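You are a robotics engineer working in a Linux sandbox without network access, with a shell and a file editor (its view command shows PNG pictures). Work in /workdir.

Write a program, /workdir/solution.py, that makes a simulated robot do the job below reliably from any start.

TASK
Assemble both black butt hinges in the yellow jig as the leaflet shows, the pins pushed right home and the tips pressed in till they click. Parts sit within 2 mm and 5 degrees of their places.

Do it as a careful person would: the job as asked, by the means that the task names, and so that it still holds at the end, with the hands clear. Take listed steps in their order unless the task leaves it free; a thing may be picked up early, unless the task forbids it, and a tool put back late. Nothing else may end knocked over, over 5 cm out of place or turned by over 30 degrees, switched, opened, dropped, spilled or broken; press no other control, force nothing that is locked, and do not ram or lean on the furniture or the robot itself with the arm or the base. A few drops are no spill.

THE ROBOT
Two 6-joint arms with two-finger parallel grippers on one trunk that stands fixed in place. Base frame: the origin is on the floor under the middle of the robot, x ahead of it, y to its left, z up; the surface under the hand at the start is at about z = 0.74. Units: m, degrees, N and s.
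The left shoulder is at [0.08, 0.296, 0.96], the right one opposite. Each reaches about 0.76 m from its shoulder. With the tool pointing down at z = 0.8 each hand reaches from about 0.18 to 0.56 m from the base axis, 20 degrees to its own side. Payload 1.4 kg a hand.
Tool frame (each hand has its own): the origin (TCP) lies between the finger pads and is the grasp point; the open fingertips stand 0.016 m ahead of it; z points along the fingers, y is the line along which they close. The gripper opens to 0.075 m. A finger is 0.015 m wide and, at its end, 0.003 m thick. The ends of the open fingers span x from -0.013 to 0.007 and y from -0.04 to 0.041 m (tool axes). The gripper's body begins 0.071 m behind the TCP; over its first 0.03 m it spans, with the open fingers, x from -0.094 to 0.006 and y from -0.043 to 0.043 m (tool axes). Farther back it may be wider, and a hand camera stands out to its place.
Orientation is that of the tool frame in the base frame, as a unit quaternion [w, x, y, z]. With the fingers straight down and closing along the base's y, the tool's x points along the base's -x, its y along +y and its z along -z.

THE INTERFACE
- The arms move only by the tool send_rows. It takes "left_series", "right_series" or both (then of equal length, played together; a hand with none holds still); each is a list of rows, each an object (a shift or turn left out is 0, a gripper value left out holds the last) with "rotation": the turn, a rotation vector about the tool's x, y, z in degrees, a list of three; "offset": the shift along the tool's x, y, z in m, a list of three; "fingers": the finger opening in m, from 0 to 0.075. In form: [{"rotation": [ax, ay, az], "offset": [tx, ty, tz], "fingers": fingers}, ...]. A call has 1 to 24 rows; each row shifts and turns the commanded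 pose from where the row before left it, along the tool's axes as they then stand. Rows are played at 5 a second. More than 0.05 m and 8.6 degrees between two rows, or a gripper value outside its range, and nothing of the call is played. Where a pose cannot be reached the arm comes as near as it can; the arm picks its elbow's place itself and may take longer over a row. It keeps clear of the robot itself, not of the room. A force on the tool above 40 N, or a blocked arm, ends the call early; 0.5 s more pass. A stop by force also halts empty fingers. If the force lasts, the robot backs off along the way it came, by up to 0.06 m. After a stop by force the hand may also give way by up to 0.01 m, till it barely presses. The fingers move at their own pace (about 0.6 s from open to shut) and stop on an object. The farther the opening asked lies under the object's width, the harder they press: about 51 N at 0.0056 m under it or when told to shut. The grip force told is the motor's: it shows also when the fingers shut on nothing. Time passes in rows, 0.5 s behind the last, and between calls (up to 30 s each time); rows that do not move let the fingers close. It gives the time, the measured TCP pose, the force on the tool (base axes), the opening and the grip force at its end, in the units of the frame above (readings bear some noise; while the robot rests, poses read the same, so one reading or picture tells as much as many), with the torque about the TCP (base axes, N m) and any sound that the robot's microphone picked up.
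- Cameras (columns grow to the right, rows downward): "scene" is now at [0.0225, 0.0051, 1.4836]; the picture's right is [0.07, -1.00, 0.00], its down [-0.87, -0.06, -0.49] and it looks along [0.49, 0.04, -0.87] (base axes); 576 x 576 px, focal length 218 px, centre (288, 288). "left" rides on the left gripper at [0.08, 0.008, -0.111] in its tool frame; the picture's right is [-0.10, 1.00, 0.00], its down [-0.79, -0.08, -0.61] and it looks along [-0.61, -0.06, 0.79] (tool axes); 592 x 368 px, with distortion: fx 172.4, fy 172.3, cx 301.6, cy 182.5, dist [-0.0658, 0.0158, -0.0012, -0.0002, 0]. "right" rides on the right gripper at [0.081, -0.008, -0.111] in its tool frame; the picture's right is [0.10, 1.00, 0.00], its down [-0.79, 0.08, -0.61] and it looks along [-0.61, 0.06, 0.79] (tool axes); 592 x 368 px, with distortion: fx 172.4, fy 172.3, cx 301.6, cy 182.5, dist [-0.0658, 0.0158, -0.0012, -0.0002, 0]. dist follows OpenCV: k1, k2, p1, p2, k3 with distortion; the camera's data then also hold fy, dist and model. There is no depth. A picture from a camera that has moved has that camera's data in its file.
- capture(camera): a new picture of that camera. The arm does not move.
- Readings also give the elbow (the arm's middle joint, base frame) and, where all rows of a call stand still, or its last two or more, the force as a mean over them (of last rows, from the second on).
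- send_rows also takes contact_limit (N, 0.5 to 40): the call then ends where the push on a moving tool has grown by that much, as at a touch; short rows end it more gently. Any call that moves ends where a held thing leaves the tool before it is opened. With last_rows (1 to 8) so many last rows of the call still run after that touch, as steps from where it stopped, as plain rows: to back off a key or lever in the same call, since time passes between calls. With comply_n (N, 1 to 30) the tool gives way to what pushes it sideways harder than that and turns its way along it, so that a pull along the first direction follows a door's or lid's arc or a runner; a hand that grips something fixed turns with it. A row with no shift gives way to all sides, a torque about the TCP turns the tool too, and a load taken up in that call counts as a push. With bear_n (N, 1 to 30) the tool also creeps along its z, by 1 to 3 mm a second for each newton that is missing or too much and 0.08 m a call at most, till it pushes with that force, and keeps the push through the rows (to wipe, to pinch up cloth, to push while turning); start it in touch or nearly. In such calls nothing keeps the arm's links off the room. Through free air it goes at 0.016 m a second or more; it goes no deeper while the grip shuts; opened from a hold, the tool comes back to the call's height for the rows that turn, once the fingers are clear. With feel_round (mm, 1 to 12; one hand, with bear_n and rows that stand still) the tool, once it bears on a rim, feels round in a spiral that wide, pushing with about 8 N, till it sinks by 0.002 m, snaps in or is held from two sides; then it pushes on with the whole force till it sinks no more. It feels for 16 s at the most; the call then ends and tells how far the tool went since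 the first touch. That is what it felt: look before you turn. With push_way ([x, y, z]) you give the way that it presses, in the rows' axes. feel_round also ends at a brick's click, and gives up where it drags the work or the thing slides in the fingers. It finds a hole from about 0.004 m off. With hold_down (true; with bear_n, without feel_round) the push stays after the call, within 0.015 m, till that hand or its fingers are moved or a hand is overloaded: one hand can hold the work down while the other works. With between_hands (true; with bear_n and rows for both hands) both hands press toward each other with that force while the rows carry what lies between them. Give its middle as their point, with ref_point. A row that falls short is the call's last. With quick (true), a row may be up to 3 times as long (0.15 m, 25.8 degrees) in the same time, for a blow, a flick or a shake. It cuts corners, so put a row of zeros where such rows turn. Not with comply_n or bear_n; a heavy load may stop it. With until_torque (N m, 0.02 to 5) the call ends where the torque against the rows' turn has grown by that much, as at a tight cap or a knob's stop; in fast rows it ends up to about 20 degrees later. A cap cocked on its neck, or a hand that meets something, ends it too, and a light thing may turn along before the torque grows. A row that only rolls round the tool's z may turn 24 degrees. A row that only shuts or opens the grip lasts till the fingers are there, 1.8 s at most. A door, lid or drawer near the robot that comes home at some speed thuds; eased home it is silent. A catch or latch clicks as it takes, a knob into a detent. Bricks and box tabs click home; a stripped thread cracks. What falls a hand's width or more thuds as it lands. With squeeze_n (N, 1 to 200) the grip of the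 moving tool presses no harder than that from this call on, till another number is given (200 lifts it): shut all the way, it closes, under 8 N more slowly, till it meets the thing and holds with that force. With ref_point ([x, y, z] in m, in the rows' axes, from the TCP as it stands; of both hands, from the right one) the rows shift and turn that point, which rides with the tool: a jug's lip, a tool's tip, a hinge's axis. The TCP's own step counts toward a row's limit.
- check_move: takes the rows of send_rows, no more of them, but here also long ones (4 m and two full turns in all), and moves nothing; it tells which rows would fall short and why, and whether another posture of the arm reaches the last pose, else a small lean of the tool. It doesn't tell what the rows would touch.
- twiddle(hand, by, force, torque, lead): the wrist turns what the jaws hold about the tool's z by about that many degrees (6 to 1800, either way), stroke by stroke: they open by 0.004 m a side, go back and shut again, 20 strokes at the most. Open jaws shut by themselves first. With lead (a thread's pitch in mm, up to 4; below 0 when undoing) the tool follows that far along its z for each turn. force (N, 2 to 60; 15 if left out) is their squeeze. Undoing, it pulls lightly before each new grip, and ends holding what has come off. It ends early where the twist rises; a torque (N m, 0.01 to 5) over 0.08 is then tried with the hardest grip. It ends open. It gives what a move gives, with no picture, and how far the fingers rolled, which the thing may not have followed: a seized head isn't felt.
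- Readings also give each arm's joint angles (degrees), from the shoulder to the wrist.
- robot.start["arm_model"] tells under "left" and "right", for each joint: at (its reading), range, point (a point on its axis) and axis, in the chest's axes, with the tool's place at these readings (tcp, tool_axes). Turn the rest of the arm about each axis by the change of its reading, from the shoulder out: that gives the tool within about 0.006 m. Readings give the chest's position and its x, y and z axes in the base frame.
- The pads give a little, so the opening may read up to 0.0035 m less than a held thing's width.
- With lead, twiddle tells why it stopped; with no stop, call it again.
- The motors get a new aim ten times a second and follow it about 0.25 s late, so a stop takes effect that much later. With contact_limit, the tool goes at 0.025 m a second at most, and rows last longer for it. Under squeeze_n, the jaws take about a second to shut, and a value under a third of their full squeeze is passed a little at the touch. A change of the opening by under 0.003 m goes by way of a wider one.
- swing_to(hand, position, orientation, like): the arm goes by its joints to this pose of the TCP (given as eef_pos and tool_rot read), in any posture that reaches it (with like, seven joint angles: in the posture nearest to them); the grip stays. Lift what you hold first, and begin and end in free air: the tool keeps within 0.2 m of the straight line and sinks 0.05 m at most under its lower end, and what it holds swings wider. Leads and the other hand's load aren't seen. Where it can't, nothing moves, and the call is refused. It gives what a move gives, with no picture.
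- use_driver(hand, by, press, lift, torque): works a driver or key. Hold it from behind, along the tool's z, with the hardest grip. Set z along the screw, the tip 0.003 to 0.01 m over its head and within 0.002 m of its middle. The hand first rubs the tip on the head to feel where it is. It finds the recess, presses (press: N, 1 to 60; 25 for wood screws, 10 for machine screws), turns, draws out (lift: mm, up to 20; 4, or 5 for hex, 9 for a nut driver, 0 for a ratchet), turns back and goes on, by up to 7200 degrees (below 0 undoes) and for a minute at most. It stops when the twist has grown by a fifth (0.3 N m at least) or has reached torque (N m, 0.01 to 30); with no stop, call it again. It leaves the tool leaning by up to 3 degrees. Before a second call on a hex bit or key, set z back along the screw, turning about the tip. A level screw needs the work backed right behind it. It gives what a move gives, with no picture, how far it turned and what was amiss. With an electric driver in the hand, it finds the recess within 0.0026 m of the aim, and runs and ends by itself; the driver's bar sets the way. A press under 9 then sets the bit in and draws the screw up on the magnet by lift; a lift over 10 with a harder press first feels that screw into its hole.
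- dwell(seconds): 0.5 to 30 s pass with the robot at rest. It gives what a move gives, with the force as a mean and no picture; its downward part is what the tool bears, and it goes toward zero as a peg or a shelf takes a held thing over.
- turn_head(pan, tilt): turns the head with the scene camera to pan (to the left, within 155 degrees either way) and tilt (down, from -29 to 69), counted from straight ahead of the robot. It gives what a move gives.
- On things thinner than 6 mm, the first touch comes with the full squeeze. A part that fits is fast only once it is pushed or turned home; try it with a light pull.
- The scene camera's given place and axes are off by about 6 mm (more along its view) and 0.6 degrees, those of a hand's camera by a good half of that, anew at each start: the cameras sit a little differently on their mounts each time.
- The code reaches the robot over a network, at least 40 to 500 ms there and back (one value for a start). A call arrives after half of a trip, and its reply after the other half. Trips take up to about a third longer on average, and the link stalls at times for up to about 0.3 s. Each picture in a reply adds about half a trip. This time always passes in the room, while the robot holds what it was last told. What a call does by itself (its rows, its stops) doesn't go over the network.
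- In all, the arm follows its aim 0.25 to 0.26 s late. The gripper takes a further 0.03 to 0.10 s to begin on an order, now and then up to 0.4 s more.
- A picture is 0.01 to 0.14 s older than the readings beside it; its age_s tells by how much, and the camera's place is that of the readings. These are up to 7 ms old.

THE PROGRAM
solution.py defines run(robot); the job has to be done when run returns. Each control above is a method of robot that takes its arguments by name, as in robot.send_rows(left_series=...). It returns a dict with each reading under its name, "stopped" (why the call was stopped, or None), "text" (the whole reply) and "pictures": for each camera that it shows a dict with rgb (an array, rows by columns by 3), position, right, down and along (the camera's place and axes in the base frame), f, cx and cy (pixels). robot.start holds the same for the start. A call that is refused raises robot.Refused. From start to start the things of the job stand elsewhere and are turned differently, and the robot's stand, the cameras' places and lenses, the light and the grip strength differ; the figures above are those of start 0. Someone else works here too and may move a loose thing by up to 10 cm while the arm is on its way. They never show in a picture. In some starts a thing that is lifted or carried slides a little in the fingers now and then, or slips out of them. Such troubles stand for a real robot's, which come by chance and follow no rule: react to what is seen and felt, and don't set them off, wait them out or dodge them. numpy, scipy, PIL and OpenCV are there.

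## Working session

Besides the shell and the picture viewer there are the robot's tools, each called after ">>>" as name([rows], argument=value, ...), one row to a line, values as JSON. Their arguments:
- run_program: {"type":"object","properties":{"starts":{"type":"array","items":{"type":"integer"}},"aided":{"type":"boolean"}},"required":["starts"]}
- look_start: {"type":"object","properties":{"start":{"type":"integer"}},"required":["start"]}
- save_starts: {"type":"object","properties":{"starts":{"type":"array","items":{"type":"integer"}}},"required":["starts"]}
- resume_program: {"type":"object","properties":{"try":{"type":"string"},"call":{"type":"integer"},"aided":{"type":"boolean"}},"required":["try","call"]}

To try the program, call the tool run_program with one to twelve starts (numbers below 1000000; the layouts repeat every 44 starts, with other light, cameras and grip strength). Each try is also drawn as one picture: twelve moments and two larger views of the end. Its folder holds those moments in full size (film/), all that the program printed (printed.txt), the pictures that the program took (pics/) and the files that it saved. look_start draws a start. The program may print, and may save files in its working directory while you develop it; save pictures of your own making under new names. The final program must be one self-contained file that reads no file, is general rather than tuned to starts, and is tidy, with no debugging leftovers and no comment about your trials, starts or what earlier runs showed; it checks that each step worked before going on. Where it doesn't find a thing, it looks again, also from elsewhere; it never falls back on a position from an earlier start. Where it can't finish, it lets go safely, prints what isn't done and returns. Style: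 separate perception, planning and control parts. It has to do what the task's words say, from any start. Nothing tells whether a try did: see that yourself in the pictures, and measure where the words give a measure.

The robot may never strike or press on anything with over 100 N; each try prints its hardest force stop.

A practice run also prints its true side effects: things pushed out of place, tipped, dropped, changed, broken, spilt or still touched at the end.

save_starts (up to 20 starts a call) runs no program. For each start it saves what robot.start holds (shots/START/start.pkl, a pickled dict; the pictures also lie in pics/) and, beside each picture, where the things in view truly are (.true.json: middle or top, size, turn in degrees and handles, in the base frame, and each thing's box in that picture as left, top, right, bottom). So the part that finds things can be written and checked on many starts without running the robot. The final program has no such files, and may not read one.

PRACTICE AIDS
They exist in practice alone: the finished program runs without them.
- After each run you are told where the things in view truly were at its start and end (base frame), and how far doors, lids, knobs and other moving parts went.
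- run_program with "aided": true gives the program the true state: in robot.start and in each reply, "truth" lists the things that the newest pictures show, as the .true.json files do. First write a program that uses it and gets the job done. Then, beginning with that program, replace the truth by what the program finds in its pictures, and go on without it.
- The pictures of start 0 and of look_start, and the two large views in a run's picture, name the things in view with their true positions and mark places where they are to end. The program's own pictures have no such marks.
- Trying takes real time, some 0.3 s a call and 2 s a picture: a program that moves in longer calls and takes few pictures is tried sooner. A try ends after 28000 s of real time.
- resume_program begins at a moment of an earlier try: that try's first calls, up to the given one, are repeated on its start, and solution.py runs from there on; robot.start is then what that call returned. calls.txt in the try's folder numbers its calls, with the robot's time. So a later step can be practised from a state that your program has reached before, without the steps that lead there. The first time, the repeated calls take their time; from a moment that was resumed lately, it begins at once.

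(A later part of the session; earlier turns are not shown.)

>>> run_program(starts=[1012,1013,1014,1015,1016,1017,1018,1019,1020,1021,1022,1023], aided=false)

```text
start 1012: the program ran to its end; ended at 661 s after 456 calls; force stops 0; side effects: none; picture: runs/044_start1012/film.png
truly, at the start (base frame, m): three-knuckle leaf middle [0.497, 0.397, 0.764], turned 8.0 degrees; two-knuckle leaf middle [0.414, 0.397, 0.764], turned 179.0 degrees; button-head pin middle [0.431, -0.302, 0.764], turned 10.0 degrees; three-knuckle leaf middle [0.497, 0.263, 0.764], turned 8.0 degrees; two-knuckle leaf middle [0.414, 0.263, 0.764], turned 179.0 degrees; button-head pin middle [0.479, -0.302, 0.764], turned 10.0 degrees; button tip middle [0.315, 0.296, 0.763], turned 90.0 degrees; button tip middle [0.315, 0.24, 0.763], turned 90.0 degrees
truly, at the end (base frame, m): three-knuckle leaf middle [0.405, 0.03, 0.77], turned -3.0 degrees; two-knuckle leaf middle [0.37, 0.03, 0.77], turned -179.0 degrees; button-head pin middle [0.505, 0.017, 0.77], turned 1.0 degrees; three-knuckle leaf middle [0.524, 0.03, 0.77], turned 0.0 degrees; two-knuckle leaf middle [0.49, 0.03, 0.77], turned -180.0 degrees; button-head pin middle [0.385, 0.017, 0.77], turned 1.0 degrees; button tip middle [0.384, 0.086, 0.77], turned 79.0 degrees; button tip middle [0.504, 0.085, 0.771], turned -169.0 degrees; leaflet middle [0.72, 0.146, 0.873], turned -89.0 degrees
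near hinge, two-knuckle leaf: the left arm stopped in row 1 (left hand): the held thing left the tool; the commanded pose is now the measured one
Both hinges are assembled.

start 1013: the program ran to its end; ended at 3641 s after 1255 calls; force stops 0; side effects: none; picture: runs/044_start1013/film.png
truly, at the start (base frame, m): three-knuckle leaf middle [0.497, 0.297, 0.764], turned 8.0 degrees; two-knuckle leaf middle [0.414, 0.297, 0.764], turned 179.0 degrees; button-head pin middle [0.431, -0.402, 0.764], turned 10.0 degrees; three-knuckle leaf middle [0.497, 0.163, 0.764], turned 8.0 degrees; two-knuckle leaf middle [0.414, 0.163, 0.764], turned 179.0 degrees; button-head pin middle [0.479, -0.402, 0.764], turned 10.0 degrees; button tip middle [0.315, 0.196, 0.763], turned 90.0 degrees; button tip middle [0.315, 0.14, 0.763], turned 90.0 degrees; leaflet middle [0.699, -0.095, 0.873], turned -87.0 degrees
truly, at the end (base frame, m): three-knuckle leaf middle [0.405, -0.07, 0.77], turned -5.0 degrees; two-knuckle leaf middle [0.371, -0.07, 0.77], turned -178.0 degrees; button-head pin middle [0.505, -0.083, 0.77], turned 0.0 degrees; three-knuckle leaf middle [0.525, -0.07, 0.77], turned -12.0 degrees; two-knuckle leaf middle [0.49, -0.07, 0.77], turned 180.0 degrees; button tip middle [0.505, -0.015, 0.77], turned 176.0 degrees; leaflet middle [0.699, -0.095, 0.873], turned -87.0 degrees
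far hinge, tip: the left arm stopped in row 6 (left hand): the held thing left the tool; the commanded pose is now the measured one
near hinge, tip: no tip can be taken
near hinge, tip: no tip can be taken
near hinge, tip: no tip can be taken
near hinge, tip: no tip can be taken
near hinge, tip: no tip can be taken
near hinge, tip: no tip can be taken
near hinge, tip: no tip can be taken
near hinge, tip: no tip can be taken
near hinge, tip: no tip can be taken
near hinge, tip: no tip can be taken
near hinge, tip: no tip can be taken
near hinge, tip: no tip can be taken
near hinge, tip: no tip can be taken
near hinge, tip: no tip can be taken
near hinge, tip: no tip can be taken
near hinge, tip: no tip can be taken
near hinge, tip: no tip can be taken
near hinge, tip: no tip can be taken
near hinge, tip: no tip can be taken
near hinge, tip: no tip can be taken
Not done: tip of the near hinge

start 1014: the program ran to its end; ended at 638 s after 492 calls; force stops 0; side effects: none; picture: runs/044_start1014/film.png
truly, at the start (base frame, m): three-knuckle leaf middle [0.497, 0.397, 0.764], turned 8.0 degrees; two-knuckle leaf middle [0.414, 0.397, 0.764], turned 179.0 degrees; button-head pin middle [0.431, -0.302, 0.764], turned 10.0 degrees; three-knuckle leaf middle [0.497, 0.263, 0.764], turned 8.0 degrees; two-knuckle leaf middle [0.427, 0.263, 0.764], turned -179.0 degrees; button-head pin middle [0.479, -0.302, 0.764], turned 10.0 degrees; button tip middle [0.315, 0.296, 0.763], turned 90.0 degrees; button tip middle [0.315, 0.24, 0.763], turned 90.0 degrees; leaflet middle [0.673, 0.111, 0.873], turned -90.0 degrees
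truly, at the end (base frame, m): three-knuckle leaf middle [0.404, 0.03, 0.77], turned 1.0 degrees; two-knuckle leaf middle [0.37, 0.03, 0.77], turned -179.0 degrees; button-head pin middle [0.505, 0.017, 0.77], turned 1.0 degrees; three-knuckle leaf middle [0.524, 0.03, 0.77], turned -4.0 degrees; two-knuckle leaf middle [0.49, 0.03, 0.77], turned -180.0 degrees; button-head pin middle [0.385, 0.017, 0.77], turned 9.0 degrees; button tip middle [0.384, 0.085, 0.77], turned 0.0 degrees; button tip middle [0.504, 0.086, 0.77], turned 53.0 degrees; leaflet middle [0.673, 0.111, 0.873], turned -90.0 degrees
near hinge, three-knuckle leaf: the left arm stopped in row 10 (left hand): the held thing left the tool; the commanded pose is now the measured one
Both hinges are assembled.

start 1015: the program ran to its end; ended at 658 s after 418 calls; force stops 0; side effects: none; picture: runs/044_start1015/film.png
truly, at the start (base frame, m): three-knuckle leaf middle [0.497, 0.397, 0.764], turned 8.0 degrees; two-knuckle leaf middle [0.414, 0.397, 0.764], turned 179.0 degrees; button-head pin middle [0.431, -0.302, 0.764], turned 10.0 degrees; three-knuckle leaf middle [0.497, 0.263, 0.764], turned 8.0 degrees; two-knuckle leaf middle [0.414, 0.263, 0.764], turned 179.0 degrees; button-head pin middle [0.479, -0.302, 0.764], turned 10.0 degrees; button tip middle [0.315, 0.296, 0.763], turned 90.0 degrees; button tip middle [0.315, 0.24, 0.763], turned 90.0 degrees; leaflet middle [0.696, 0.025, 0.873], turned -83.0 degrees
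truly, at the end (base frame, m): three-knuckle leaf middle [0.404, 0.03, 0.77], turned -23.0 degrees; two-knuckle leaf middle [0.37, 0.03, 0.77], turned 180.0 degrees; button-head pin middle [0.505, 0.017, 0.77], turned 1.0 degrees; three-knuckle leaf middle [0.524, 0.03, 0.77], turned 6.0 degrees; two-knuckle leaf middle [0.49, 0.03, 0.77], turned -179.0 degrees; button-head pin middle [0.385, 0.017, 0.77], turned 139.0 degrees; button tip middle [0.384, 0.085, 0.77], turned 57.0 degrees; button tip middle [0.504, 0.085, 0.771], turned 0.0 degrees; leaflet middle [0.696, 0.025, 0.873], turned -83.0 degrees
Both hinges are assembled.

start 1016: the program ran to its end; ended at 621 s after 464 calls; force stops 0; side effects: none; picture: runs/044_start1016/film.png
truly, at the start (base frame, m): three-knuckle leaf middle [0.497, 0.447, 0.764], turned 8.0 degrees; two-knuckle leaf middle [0.414, 0.447, 0.764], turned 179.0 degrees; button-head pin middle [0.431, -0.252, 0.764], turned 10.0 degrees; three-knuckle leaf middle [0.497, 0.313, 0.764], turned 8.0 degrees; two-knuckle leaf middle [0.414, 0.313, 0.764], turned 179.0 degrees; button-head pin middle [0.479, -0.252, 0.764], turned 10.0 degrees; button tip middle [0.315, 0.346, 0.763], turned 90.0 degrees; button tip middle [0.315, 0.29, 0.763], turned 90.0 degrees
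truly, at the end (base frame, m): three-knuckle leaf middle [0.404, 0.08, 0.77], turned -2.0 degrees; two-knuckle leaf middle [0.37, 0.08, 0.77], turned -180.0 degrees; button-head pin middle [0.505, 0.067, 0.77], turned 1.0 degrees; three-knuckle leaf middle [0.524, 0.08, 0.77], turned -4.0 degrees; two-knuckle leaf middle [0.49, 0.08, 0.77], turned -180.0 degrees; button-head pin middle [0.385, 0.067, 0.77], turned 2.0 degrees; button tip middle [0.384, 0.135, 0.77], turned 172.0 degrees; button tip middle [0.504, 0.135, 0.771], turned -171.0 degrees; leaflet middle [0.719, 0.037, 0.873], turned -89.0 degrees
Both hinges are assembled.

start 1017: the program ran to its end; ended at 983 s after 690 calls; force stops 0; side effects: none; picture: runs/044_start1017/film.png
truly, at the start (base frame, m): three-knuckle leaf middle [0.597, 0.397, 0.764], turned 8.0 degrees; two-knuckle leaf middle [0.514, 0.397, 0.764], turned 179.0 degrees; button-head pin middle [0.531, -0.302, 0.764], turned 10.0 degrees; three-knuckle leaf middle [0.597, 0.263, 0.764], turned 8.0 degrees; two-knuckle leaf middle [0.514, 0.263, 0.764], turned 179.0 degrees; button-head pin middle [0.579, -0.302, 0.764], turned 10.0 degrees; button tip middle [0.415, 0.296, 0.763], turned 90.0 degrees; button tip middle [0.415, 0.24, 0.763], turned 90.0 degrees
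truly, at the end (base frame, m): three-knuckle leaf middle [0.505, 0.03, 0.77], turned -9.0 degrees; two-knuckle leaf middle [0.47, 0.03, 0.77], turned 180.0 degrees; button-head pin middle [0.485, 0.017, 0.77], turned 1.0 degrees; three-knuckle leaf middle [0.625, 0.03, 0.77], turned 6.0 degrees; two-knuckle leaf middle [0.59, 0.03, 0.77], turned -179.0 degrees; button-head pin middle [0.605, 0.017, 0.77], turned 1.0 degrees; button tip middle [0.484, 0.085, 0.77], turned 0.0 degrees; button tip middle [0.605, 0.085, 0.77], turned 179.0 degrees; leaflet middle [0.763, -0.099, 0.873], turned -101.0 degrees
far hinge, pin: the pin has gone past the bore
far hinge, pin: the pin has gone past the bore
Both hinges are assembled.

start 1018: the program ran to its end; ended at 708 s after 518 calls; force stops 0; side effects: none; picture: runs/044_start1018/film.png
truly, at the start (base frame, m): three-knuckle leaf middle [0.547, 0.397, 0.764], turned 8.0 degrees; two-knuckle leaf middle [0.465, 0.396, 0.764], turned -180.0 degrees; button-head pin middle [0.481, -0.302, 0.764], turned 10.0 degrees; three-knuckle leaf middle [0.547, 0.263, 0.764], turned 8.0 degrees; two-knuckle leaf middle [0.464, 0.263, 0.764], turned 179.0 degrees; button-head pin middle [0.529, -0.302, 0.764], turned 10.0 degrees; button tip middle [0.365, 0.296, 0.763], turned 90.0 degrees; button tip middle [0.365, 0.24, 0.763], turned 90.0 degrees
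truly, at the end (base frame, m): three-knuckle leaf middle [0.454, 0.03, 0.77], turned -10.0 degrees; two-knuckle leaf middle [0.42, 0.03, 0.77], turned 180.0 degrees; button-head pin middle [0.555, 0.017, 0.77], turned 1.0 degrees; three-knuckle leaf middle [0.574, 0.03, 0.77], turned -18.0 degrees; two-knuckle leaf middle [0.54, 0.03, 0.77], turned 180.0 degrees; button-head pin middle [0.435, 0.017, 0.77], turned 177.0 degrees; button tip middle [0.434, 0.085, 0.77], turned 7.0 degrees; button tip middle [0.554, 0.085, 0.77], turned 179.0 degrees; leaflet middle [0.724, 0.115, 0.873], turned -80.0 degrees
Both hinges are assembled.

start 1019: the program ran to its end; ended at 570 s after 445 calls; force stops 0; side effects: none; picture: runs/044_start1019/film.png
truly, at the start (base frame, m): three-knuckle leaf middle [0.597, 0.397, 0.764], turned 8.0 degrees; two-knuckle leaf middle [0.514, 0.397, 0.764], turned 179.0 degrees; button-head pin middle [0.531, -0.302, 0.764], turned 10.0 degrees; three-knuckle leaf middle [0.597, 0.263, 0.764], turned 8.0 degrees; two-knuckle leaf middle [0.514, 0.263, 0.764], turned 179.0 degrees; button-head pin middle [0.579, -0.302, 0.764], turned 10.0 degrees; button tip middle [0.415, 0.296, 0.763], turned 90.0 degrees; button tip middle [0.415, 0.24, 0.763], turned 90.0 degrees
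truly, at the end (base frame, m): three-knuckle leaf middle [0.505, 0.03, 0.77], turned 2.0 degrees; two-knuckle leaf middle [0.471, 0.03, 0.77], turned -178.0 degrees; button-head pin middle [0.605, 0.017, 0.77], turned 1.0 degrees; three-knuckle leaf middle [0.625, 0.03, 0.77], turned -7.0 degrees; two-knuckle leaf middle [0.59, 0.03, 0.77], turned -178.0 degrees; button-head pin middle [0.485, 0.017, 0.77], turned -180.0 degrees; button tip middle [0.485, 0.085, 0.77], turned 3.0 degrees; button tip middle [0.604, 0.085, 0.77], turned -180.0 degrees; leaflet middle [0.772, 0.003, 0.873], turned -92.0 degrees
Both hinges are assembled.

start 1020: the program ran to its end; ended at 710 s after 530 calls; force stops 0; side effects: none; picture: runs/044_start1020/film.png
truly, at the start (base frame, m): three-knuckle leaf middle [0.547, 0.397, 0.764], turned 8.0 degrees; two-knuckle leaf middle [0.464, 0.397, 0.764], turned 179.0 degrees; button-head pin middle [0.481, -0.302, 0.764], turned 10.0 degrees; three-knuckle leaf middle [0.547, 0.263, 0.764], turned 8.0 degrees; two-knuckle leaf middle [0.464, 0.263, 0.764], turned 179.0 degrees; button-head pin middle [0.529, -0.302, 0.764], turned 10.0 degrees; button tip middle [0.365, 0.296, 0.763], turned 90.0 degrees; button tip middle [0.365, 0.24, 0.763], turned 90.0 degrees
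truly, at the end (base frame, m): three-knuckle leaf middle [0.454, 0.03, 0.77], turned -9.0 degrees; two-knuckle leaf middle [0.42, 0.03, 0.77], turned -179.0 degrees; button-head pin middle [0.555, 0.017, 0.77], turned 0.0 degrees; three-knuckle leaf middle [0.574, 0.03, 0.77], turned -1.0 degrees; two-knuckle leaf middle [0.54, 0.03, 0.77], turned -179.0 degrees; button-head pin middle [0.435, 0.017, 0.77], turned 179.0 degrees; button tip middle [0.434, 0.085, 0.77], turned 171.0 degrees; button tip middle [0.554, 0.085, 0.77], turned 176.0 degrees; leaflet middle [0.738, -0.023, 0.873], turned -89.0 degrees
far hinge, pin: the right arm stopped in row 1 (right hand): the held thing left the tool; the commanded pose is now the measured one
near hinge, three-knuckle leaf: the left arm stopped in row 11 (left hand): the held thing left the tool; the commanded pose is now the measured one
Both hinges are assembled.

start 1021: the program ran to its end; ended at 735 s after 489 calls; force stops 0; side effects: none; picture: runs/044_start1021/film.png
truly, at the start (base frame, m): three-knuckle leaf middle [0.597, 0.447, 0.764], turned 8.0 degrees; two-knuckle leaf middle [0.514, 0.447, 0.764], turned 179.0 degrees; button-head pin middle [0.531, -0.252, 0.764], turned 10.0 degrees; three-knuckle leaf middle [0.597, 0.313, 0.764], turned 8.0 degrees; two-knuckle leaf middle [0.514, 0.313, 0.764], turned 179.0 degrees; button-head pin middle [0.579, -0.252, 0.764], turned 10.0 degrees; button tip middle [0.415, 0.346, 0.763], turned 90.0 degrees; button tip middle [0.415, 0.29, 0.763], turned 90.0 degrees
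truly, at the end (base frame, m): three-knuckle leaf middle [0.504, 0.08, 0.77], turned -7.0 degrees; two-knuckle leaf middle [0.47, 0.08, 0.77], turned -180.0 degrees; button-head pin middle [0.605, 0.067, 0.77], turned 1.0 degrees; three-knuckle leaf middle [0.625, 0.08, 0.77], turned -3.0 degrees; two-knuckle leaf middle [0.59, 0.08, 0.77], turned -180.0 degrees; button-head pin middle [0.485, 0.067, 0.77], turned 104.0 degrees; button tip middle [0.484, 0.135, 0.77], turned 179.0 degrees; button tip middle [0.604, 0.135, 0.77], turned -180.0 degrees; leaflet middle [0.786, 0.153, 0.873], turned -79.0 degrees
Both hinges are assembled.

start 1022: the program ran to its end; ended at 673 s after 457 calls; force stops 0; side effects: none; picture: runs/044_start1022/film.png
truly, at the start (base frame, m): three-knuckle leaf middle [0.547, 0.297, 0.764], turned 8.0 degrees; two-knuckle leaf middle [0.464, 0.297, 0.764], turned 179.0 degrees; button-head pin middle [0.481, -0.402, 0.764], turned 10.0 degrees; three-knuckle leaf middle [0.547, 0.163, 0.764], turned 8.0 degrees; two-knuckle leaf middle [0.464, 0.163, 0.764], turned 179.0 degrees; button-head pin middle [0.529, -0.402, 0.764], turned 10.0 degrees; button tip middle [0.365, 0.196, 0.763], turned 90.0 degrees; button tip middle [0.365, 0.14, 0.763], turned 90.0 degrees; leaflet middle [0.721, -0.016, 0.873], turned -88.0 degrees
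truly, at the end (base frame, m): three-knuckle leaf middle [0.454, -0.07, 0.77], turned -2.0 degrees; two-knuckle leaf middle [0.42, -0.07, 0.77], turned 179.0 degrees; button-head pin middle [0.555, -0.083, 0.77], turned 1.0 degrees; three-knuckle leaf middle [0.575, -0.07, 0.77], turned 1.0 degrees; two-knuckle leaf middle [0.54, -0.07, 0.77], turned -180.0 degrees; button-head pin middle [0.435, -0.083, 0.77], turned -180.0 degrees; button tip middle [0.434, -0.015, 0.77], turned 168.0 degrees; button tip middle [0.554, -0.015, 0.77], turned 179.0 degrees; leaflet middle [0.721, -0.016, 0.873], turned -88.0 degrees
Both hinges are assembled.

start 1023: the program ran to its end; ended at 650 s after 460 calls; force stops 0; side effects: none; picture: runs/044_start1023/film.png
truly, at the start (base frame, m): three-knuckle leaf middle [0.497, 0.347, 0.764], turned 8.0 degrees; two-knuckle leaf middle [0.428, 0.348, 0.764], turned -180.0 degrees; button-head pin middle [0.431, -0.352, 0.764], turned 10.0 degrees; three-knuckle leaf middle [0.497, 0.213, 0.764], turned 8.0 degrees; two-knuckle leaf middle [0.414, 0.213, 0.764], turned 179.0 degrees; button-head pin middle [0.479, -0.352, 0.764], turned 10.0 degrees; button tip middle [0.315, 0.246, 0.763], turned 90.0 degrees; button tip middle [0.315, 0.19, 0.763], turned 90.0 degrees; leaflet middle [0.689, -0.118, 0.873], turned -86.0 degrees
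truly, at the end (base frame, m): three-knuckle leaf middle [0.404, -0.02, 0.77], turned 1.0 degrees; two-knuckle leaf middle [0.49, -0.02, 0.77], turned 180.0 degrees; button-head pin middle [0.505, -0.033, 0.77], turned 0.0 degrees; three-knuckle leaf middle [0.524, -0.02, 0.77], turned -7.0 degrees; two-knuckle leaf middle [0.37, -0.02, 0.77], turned 179.0 degrees; button-head pin middle [0.385, -0.033, 0.77], turned 1.0 degrees; button tip middle [0.384, 0.036, 0.77], turned -2.0 degrees; button tip middle [0.504, 0.035, 0.77], turned 35.0 degrees; leaflet middle [0.689, -0.118, 0.873], turned -86.0 degrees
Both hinges are assembled.
```

View /workdir/runs/044_start1013/film.png

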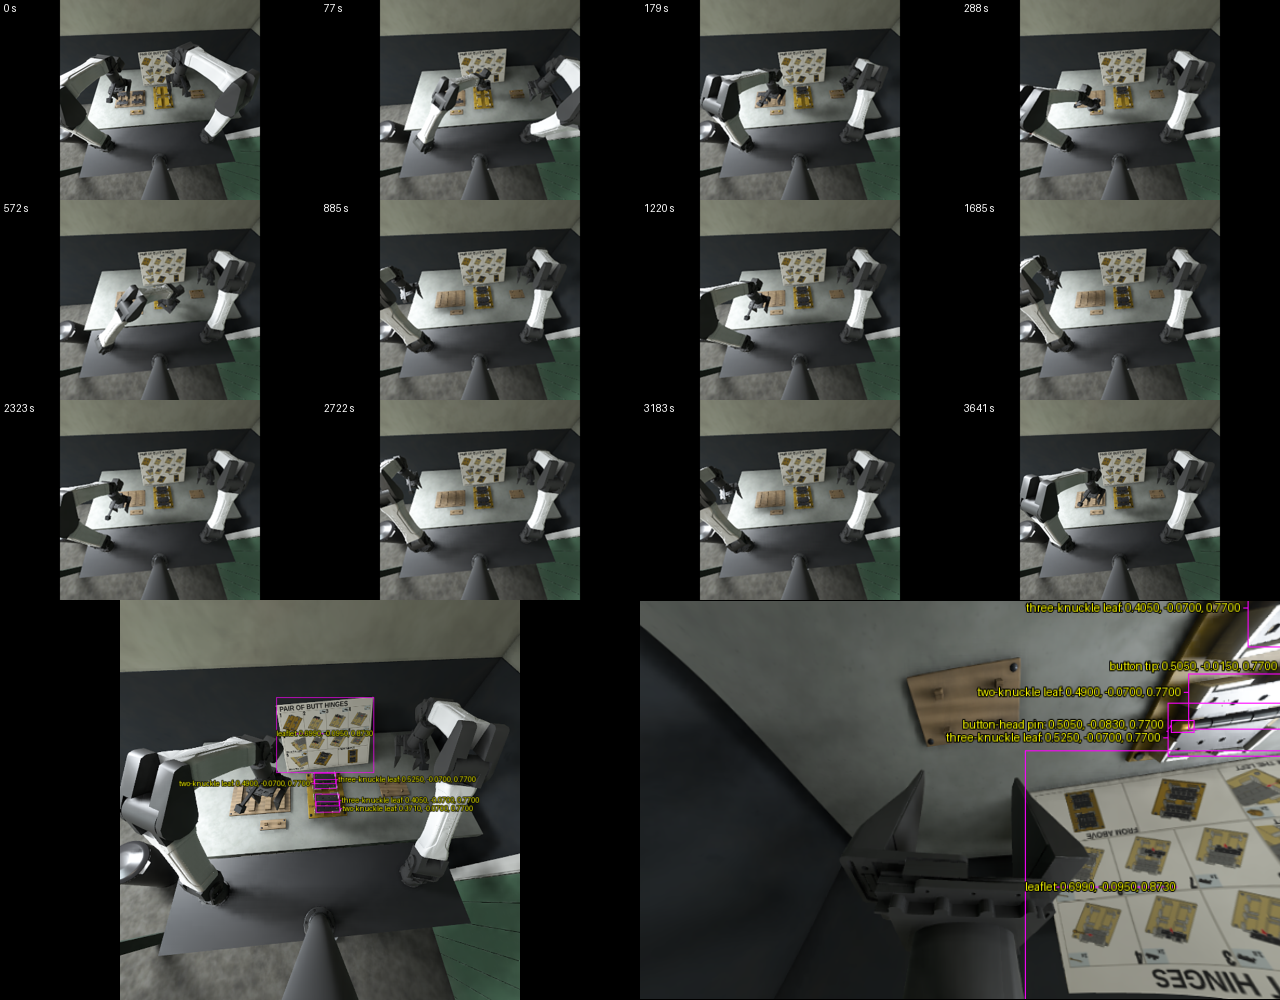

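```bash
cd /workdir; grep -n "left the tool" runs/044_start1013/calls.txt | head; sed -n 1,3p runs/044_start1013/calls.txt | cut -c1-250; ls runs/044_start1013/pics/*.png | wc -l; ls runs/044_start1013/film
```

```text
1 1.4 s swing_to
2 1.8 s capture
3 4.0 s swing_to
417
00_0s.png
01_77s.png
02_179s.png
03_288s.png
04_572s.png
05_885s.png
06_1220s.png
07_1685s.png
08_2323s.png
09_2722s.png
10_3183s.png
11_3641s.png
```

```bash
cd /workdir; awk '$2>150 && $2<300' runs/044_start1013/calls.txt | tr '\n' ';' | cut -c1-3500; echo; ls runs/044_start1013/pics/*.png | sed 's/.*\///' | sort -n | awk -F_ '$1>150 && $1<300' | tr '\n' ' '
```

```text
94 152.2 s send_rows;95 153.5 s send_rows;96 155.2 s send_rows;97 157.1 s send_rows;98 159.6 s send_rows;99 160.9 s send_rows;100 161.3 s capture;101 166.6 s send_rows;102 170.0 s send_rows;103 170.4 s capture;104 178.9 s send_rows;105 179.3 s capture;106 181.3 s send_rows;107 181.7 s capture;108 183.6 s send_rows;109 184.0 s capture;110 185.6 s send_rows;111 186.7 s send_rows;112 187.8 s send_rows;113 189.0 s send_rows;114 190.3 s send_rows;115 192.4 s send_rows;116 192.8 s capture;117 194.3 s send_rows;118 198.1 s send_rows;119 198.5 s capture;120 201.4 s send_rows;121 201.8 s capture;122 205.0 s send_rows;123 206.1 s send_rows;124 206.5 s capture;125 208.5 s send_rows;126 209.6 s send_rows;127 210.0 s capture;128 212.2 s send_rows;129 213.4 s send_rows;130 214.5 s send_rows;131 215.6 s send_rows;132 216.0 s capture;133 218.6 s send_rows;134 220.0 s send_rows;135 221.3 s send_rows;136 222.8 s send_rows;137 224.3 s send_rows;138 225.8 s send_rows;139 227.3 s send_rows;140 228.7 s send_rows;141 229.1 s capture;142 230.7 s send_rows;143 232.0 s send_rows;144 233.1 s send_rows;145 233.5 s capture;146 235.7 s send_rows;147 237.0 s send_rows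;148 238.5 s send_rows;149 240.1 s send_rows;150 241.4 s send_rows;151 242.7 s send_rows;152 244.0 s send_rows;153 245.3 s send_rows;154 246.7 s send_rows;155 248.0 s send_rows;156 249.4 s send_rows;157 250.7 s send_rows;158 252.0 s send_rows;159 253.3 s send_rows;160 254.5 s send_rows;161 256.2 s send_rows;162 257.9 s send_rows;163 259.6 s send_rows;164 262.4 s send_rows;165 263.7 s send_rows;166 265.4 s send_rows;167 266.6 s send_rows;168 267.8 s send_rows;169 269.9 s send_rows;170 270.3 s capture;171 276.1 s send_rows;172 277.4 s send_rows;173 277.8 s capture;174 288.0 s send_rows;175 288.4 s capture;176 290.3 s send_rows;177 290.7 s capture;178 292.6 s send_rows;179 293.0 s capture;180 294.5 s send_rows;181 295.6 s send_rows;182 296.8 s send_rows;183 298.0 s send_rows;184 299.3 s send_rows;

152_right.png 158_right.png 168_right.png 172_right.png 200_right.png 203_left.png 206_left.png 208_left.png 210_left.png 217_left.png 220_left.png 227_left.png 230_left.png 232_left.png 234_left.png 237_left.png 239_left.png 241_left.png 246_left.png 248_left.png 252_left.png 254_left.png 257_left.png 260_left.png 266_left.png 284_left.png 286_left.png 289_left.png 292_left.png 295_left.png 
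```

```bash
cd /workdir; python3 - <<'E'
from PIL import Image, ImageDraw
ns=[206,217,220,227,230,232,234,246,248]
W=Image.new('RGB',(592*3,368*3))
for i,n in enumerate(ns):
    im=Image.open(f'runs/044_start1013/pics/{n}_left.png').convert('RGB')
    ImageDraw.Draw(im).text((5,5),str(n),fill=(255,0,0))
    W.paste(im,(592*(i%3),368*(i//3)))
W.save('/tmp/v1013.png')
E
```

```text
(no output)
```

View /tmp/v1013.png

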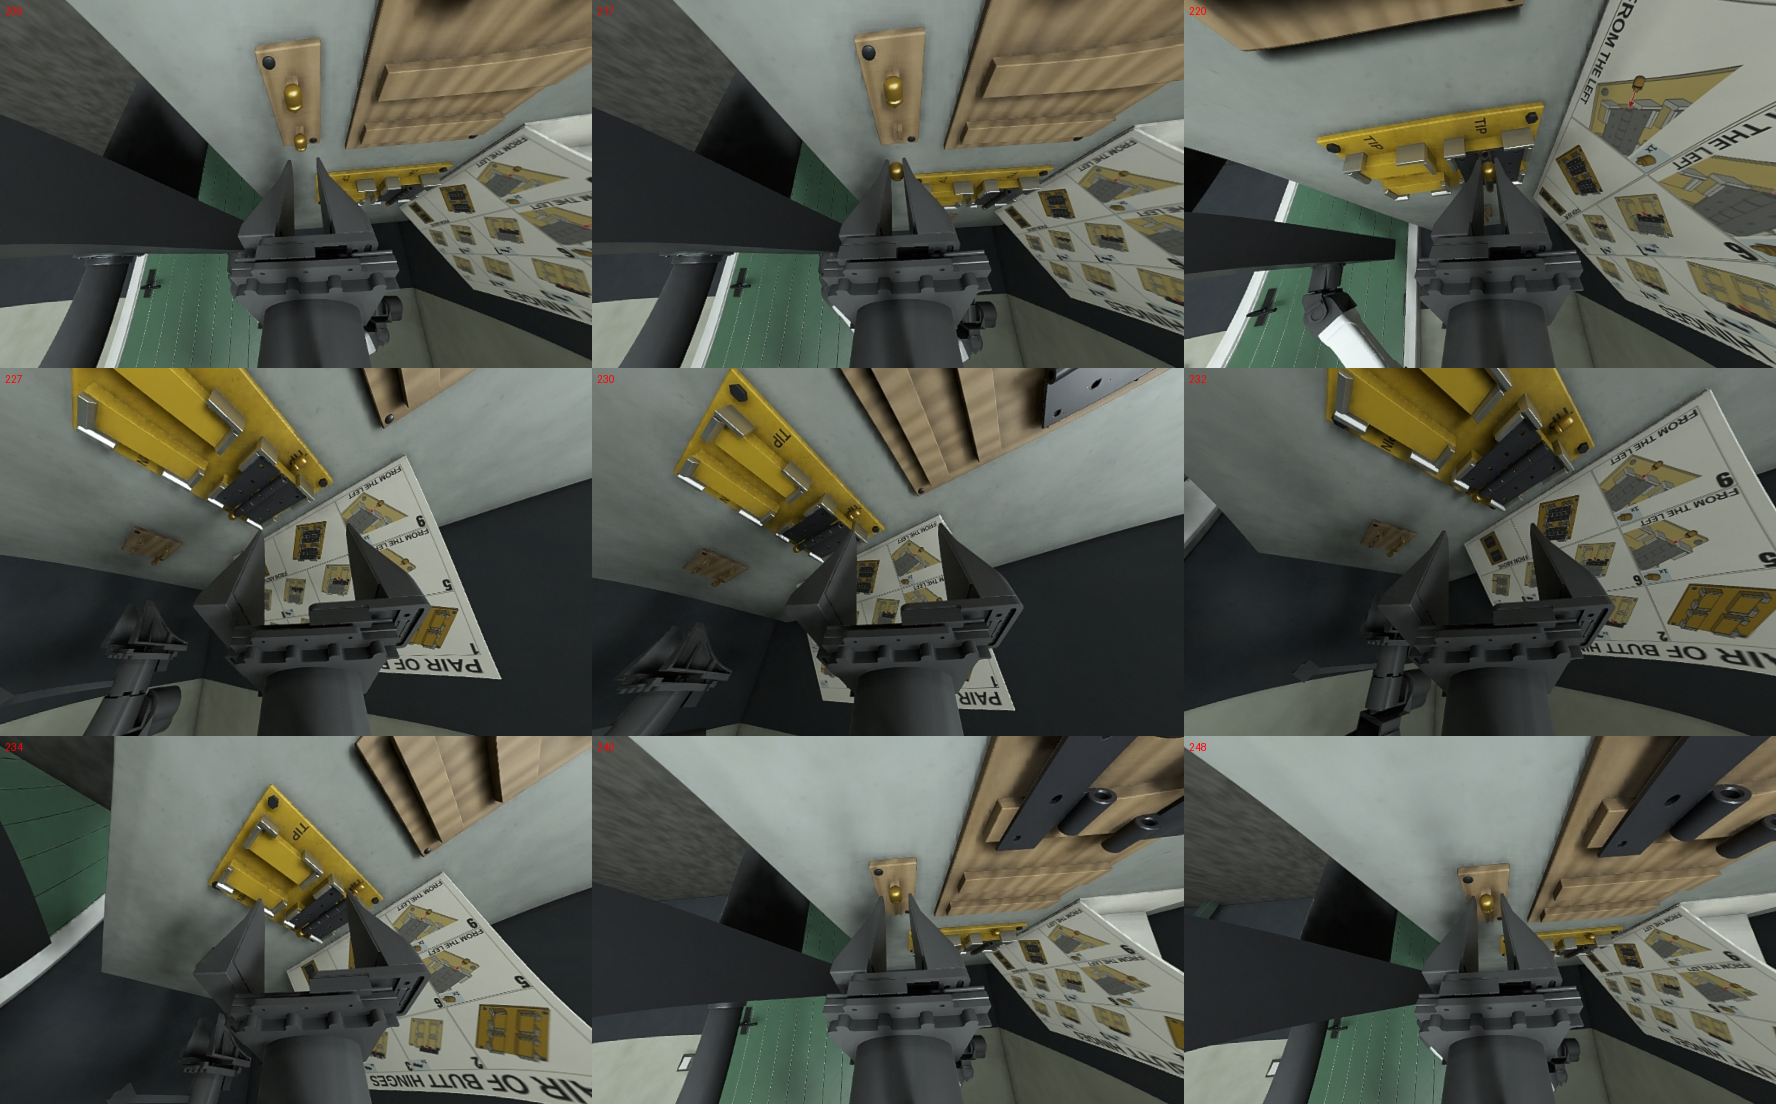

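```bash
cd /workdir; python3 - <<'E'
from PIL import Image, ImageDraw
import glob
W=Image.new('RGB',(1600,1200))
for i,(n,cx,cy) in enumerate([(227,297,92),(230,262,142),(232,380,52),(234,356,152)]):
    im=Image.open(f'runs/044_start1013/pics/{n}_left.png').convert('RGB').crop((cx-50,cy-37,cx+50,cy+38)).resize((800,600),Image.BICUBIC)
    ImageDraw.Draw(im).text((5,5),str(n),fill=(255,0,0))
    W.paste(im,(800*(i%2),600*(i//2)))
W.save('/tmp/v1013.png')
E
```

```text
(no output)
```

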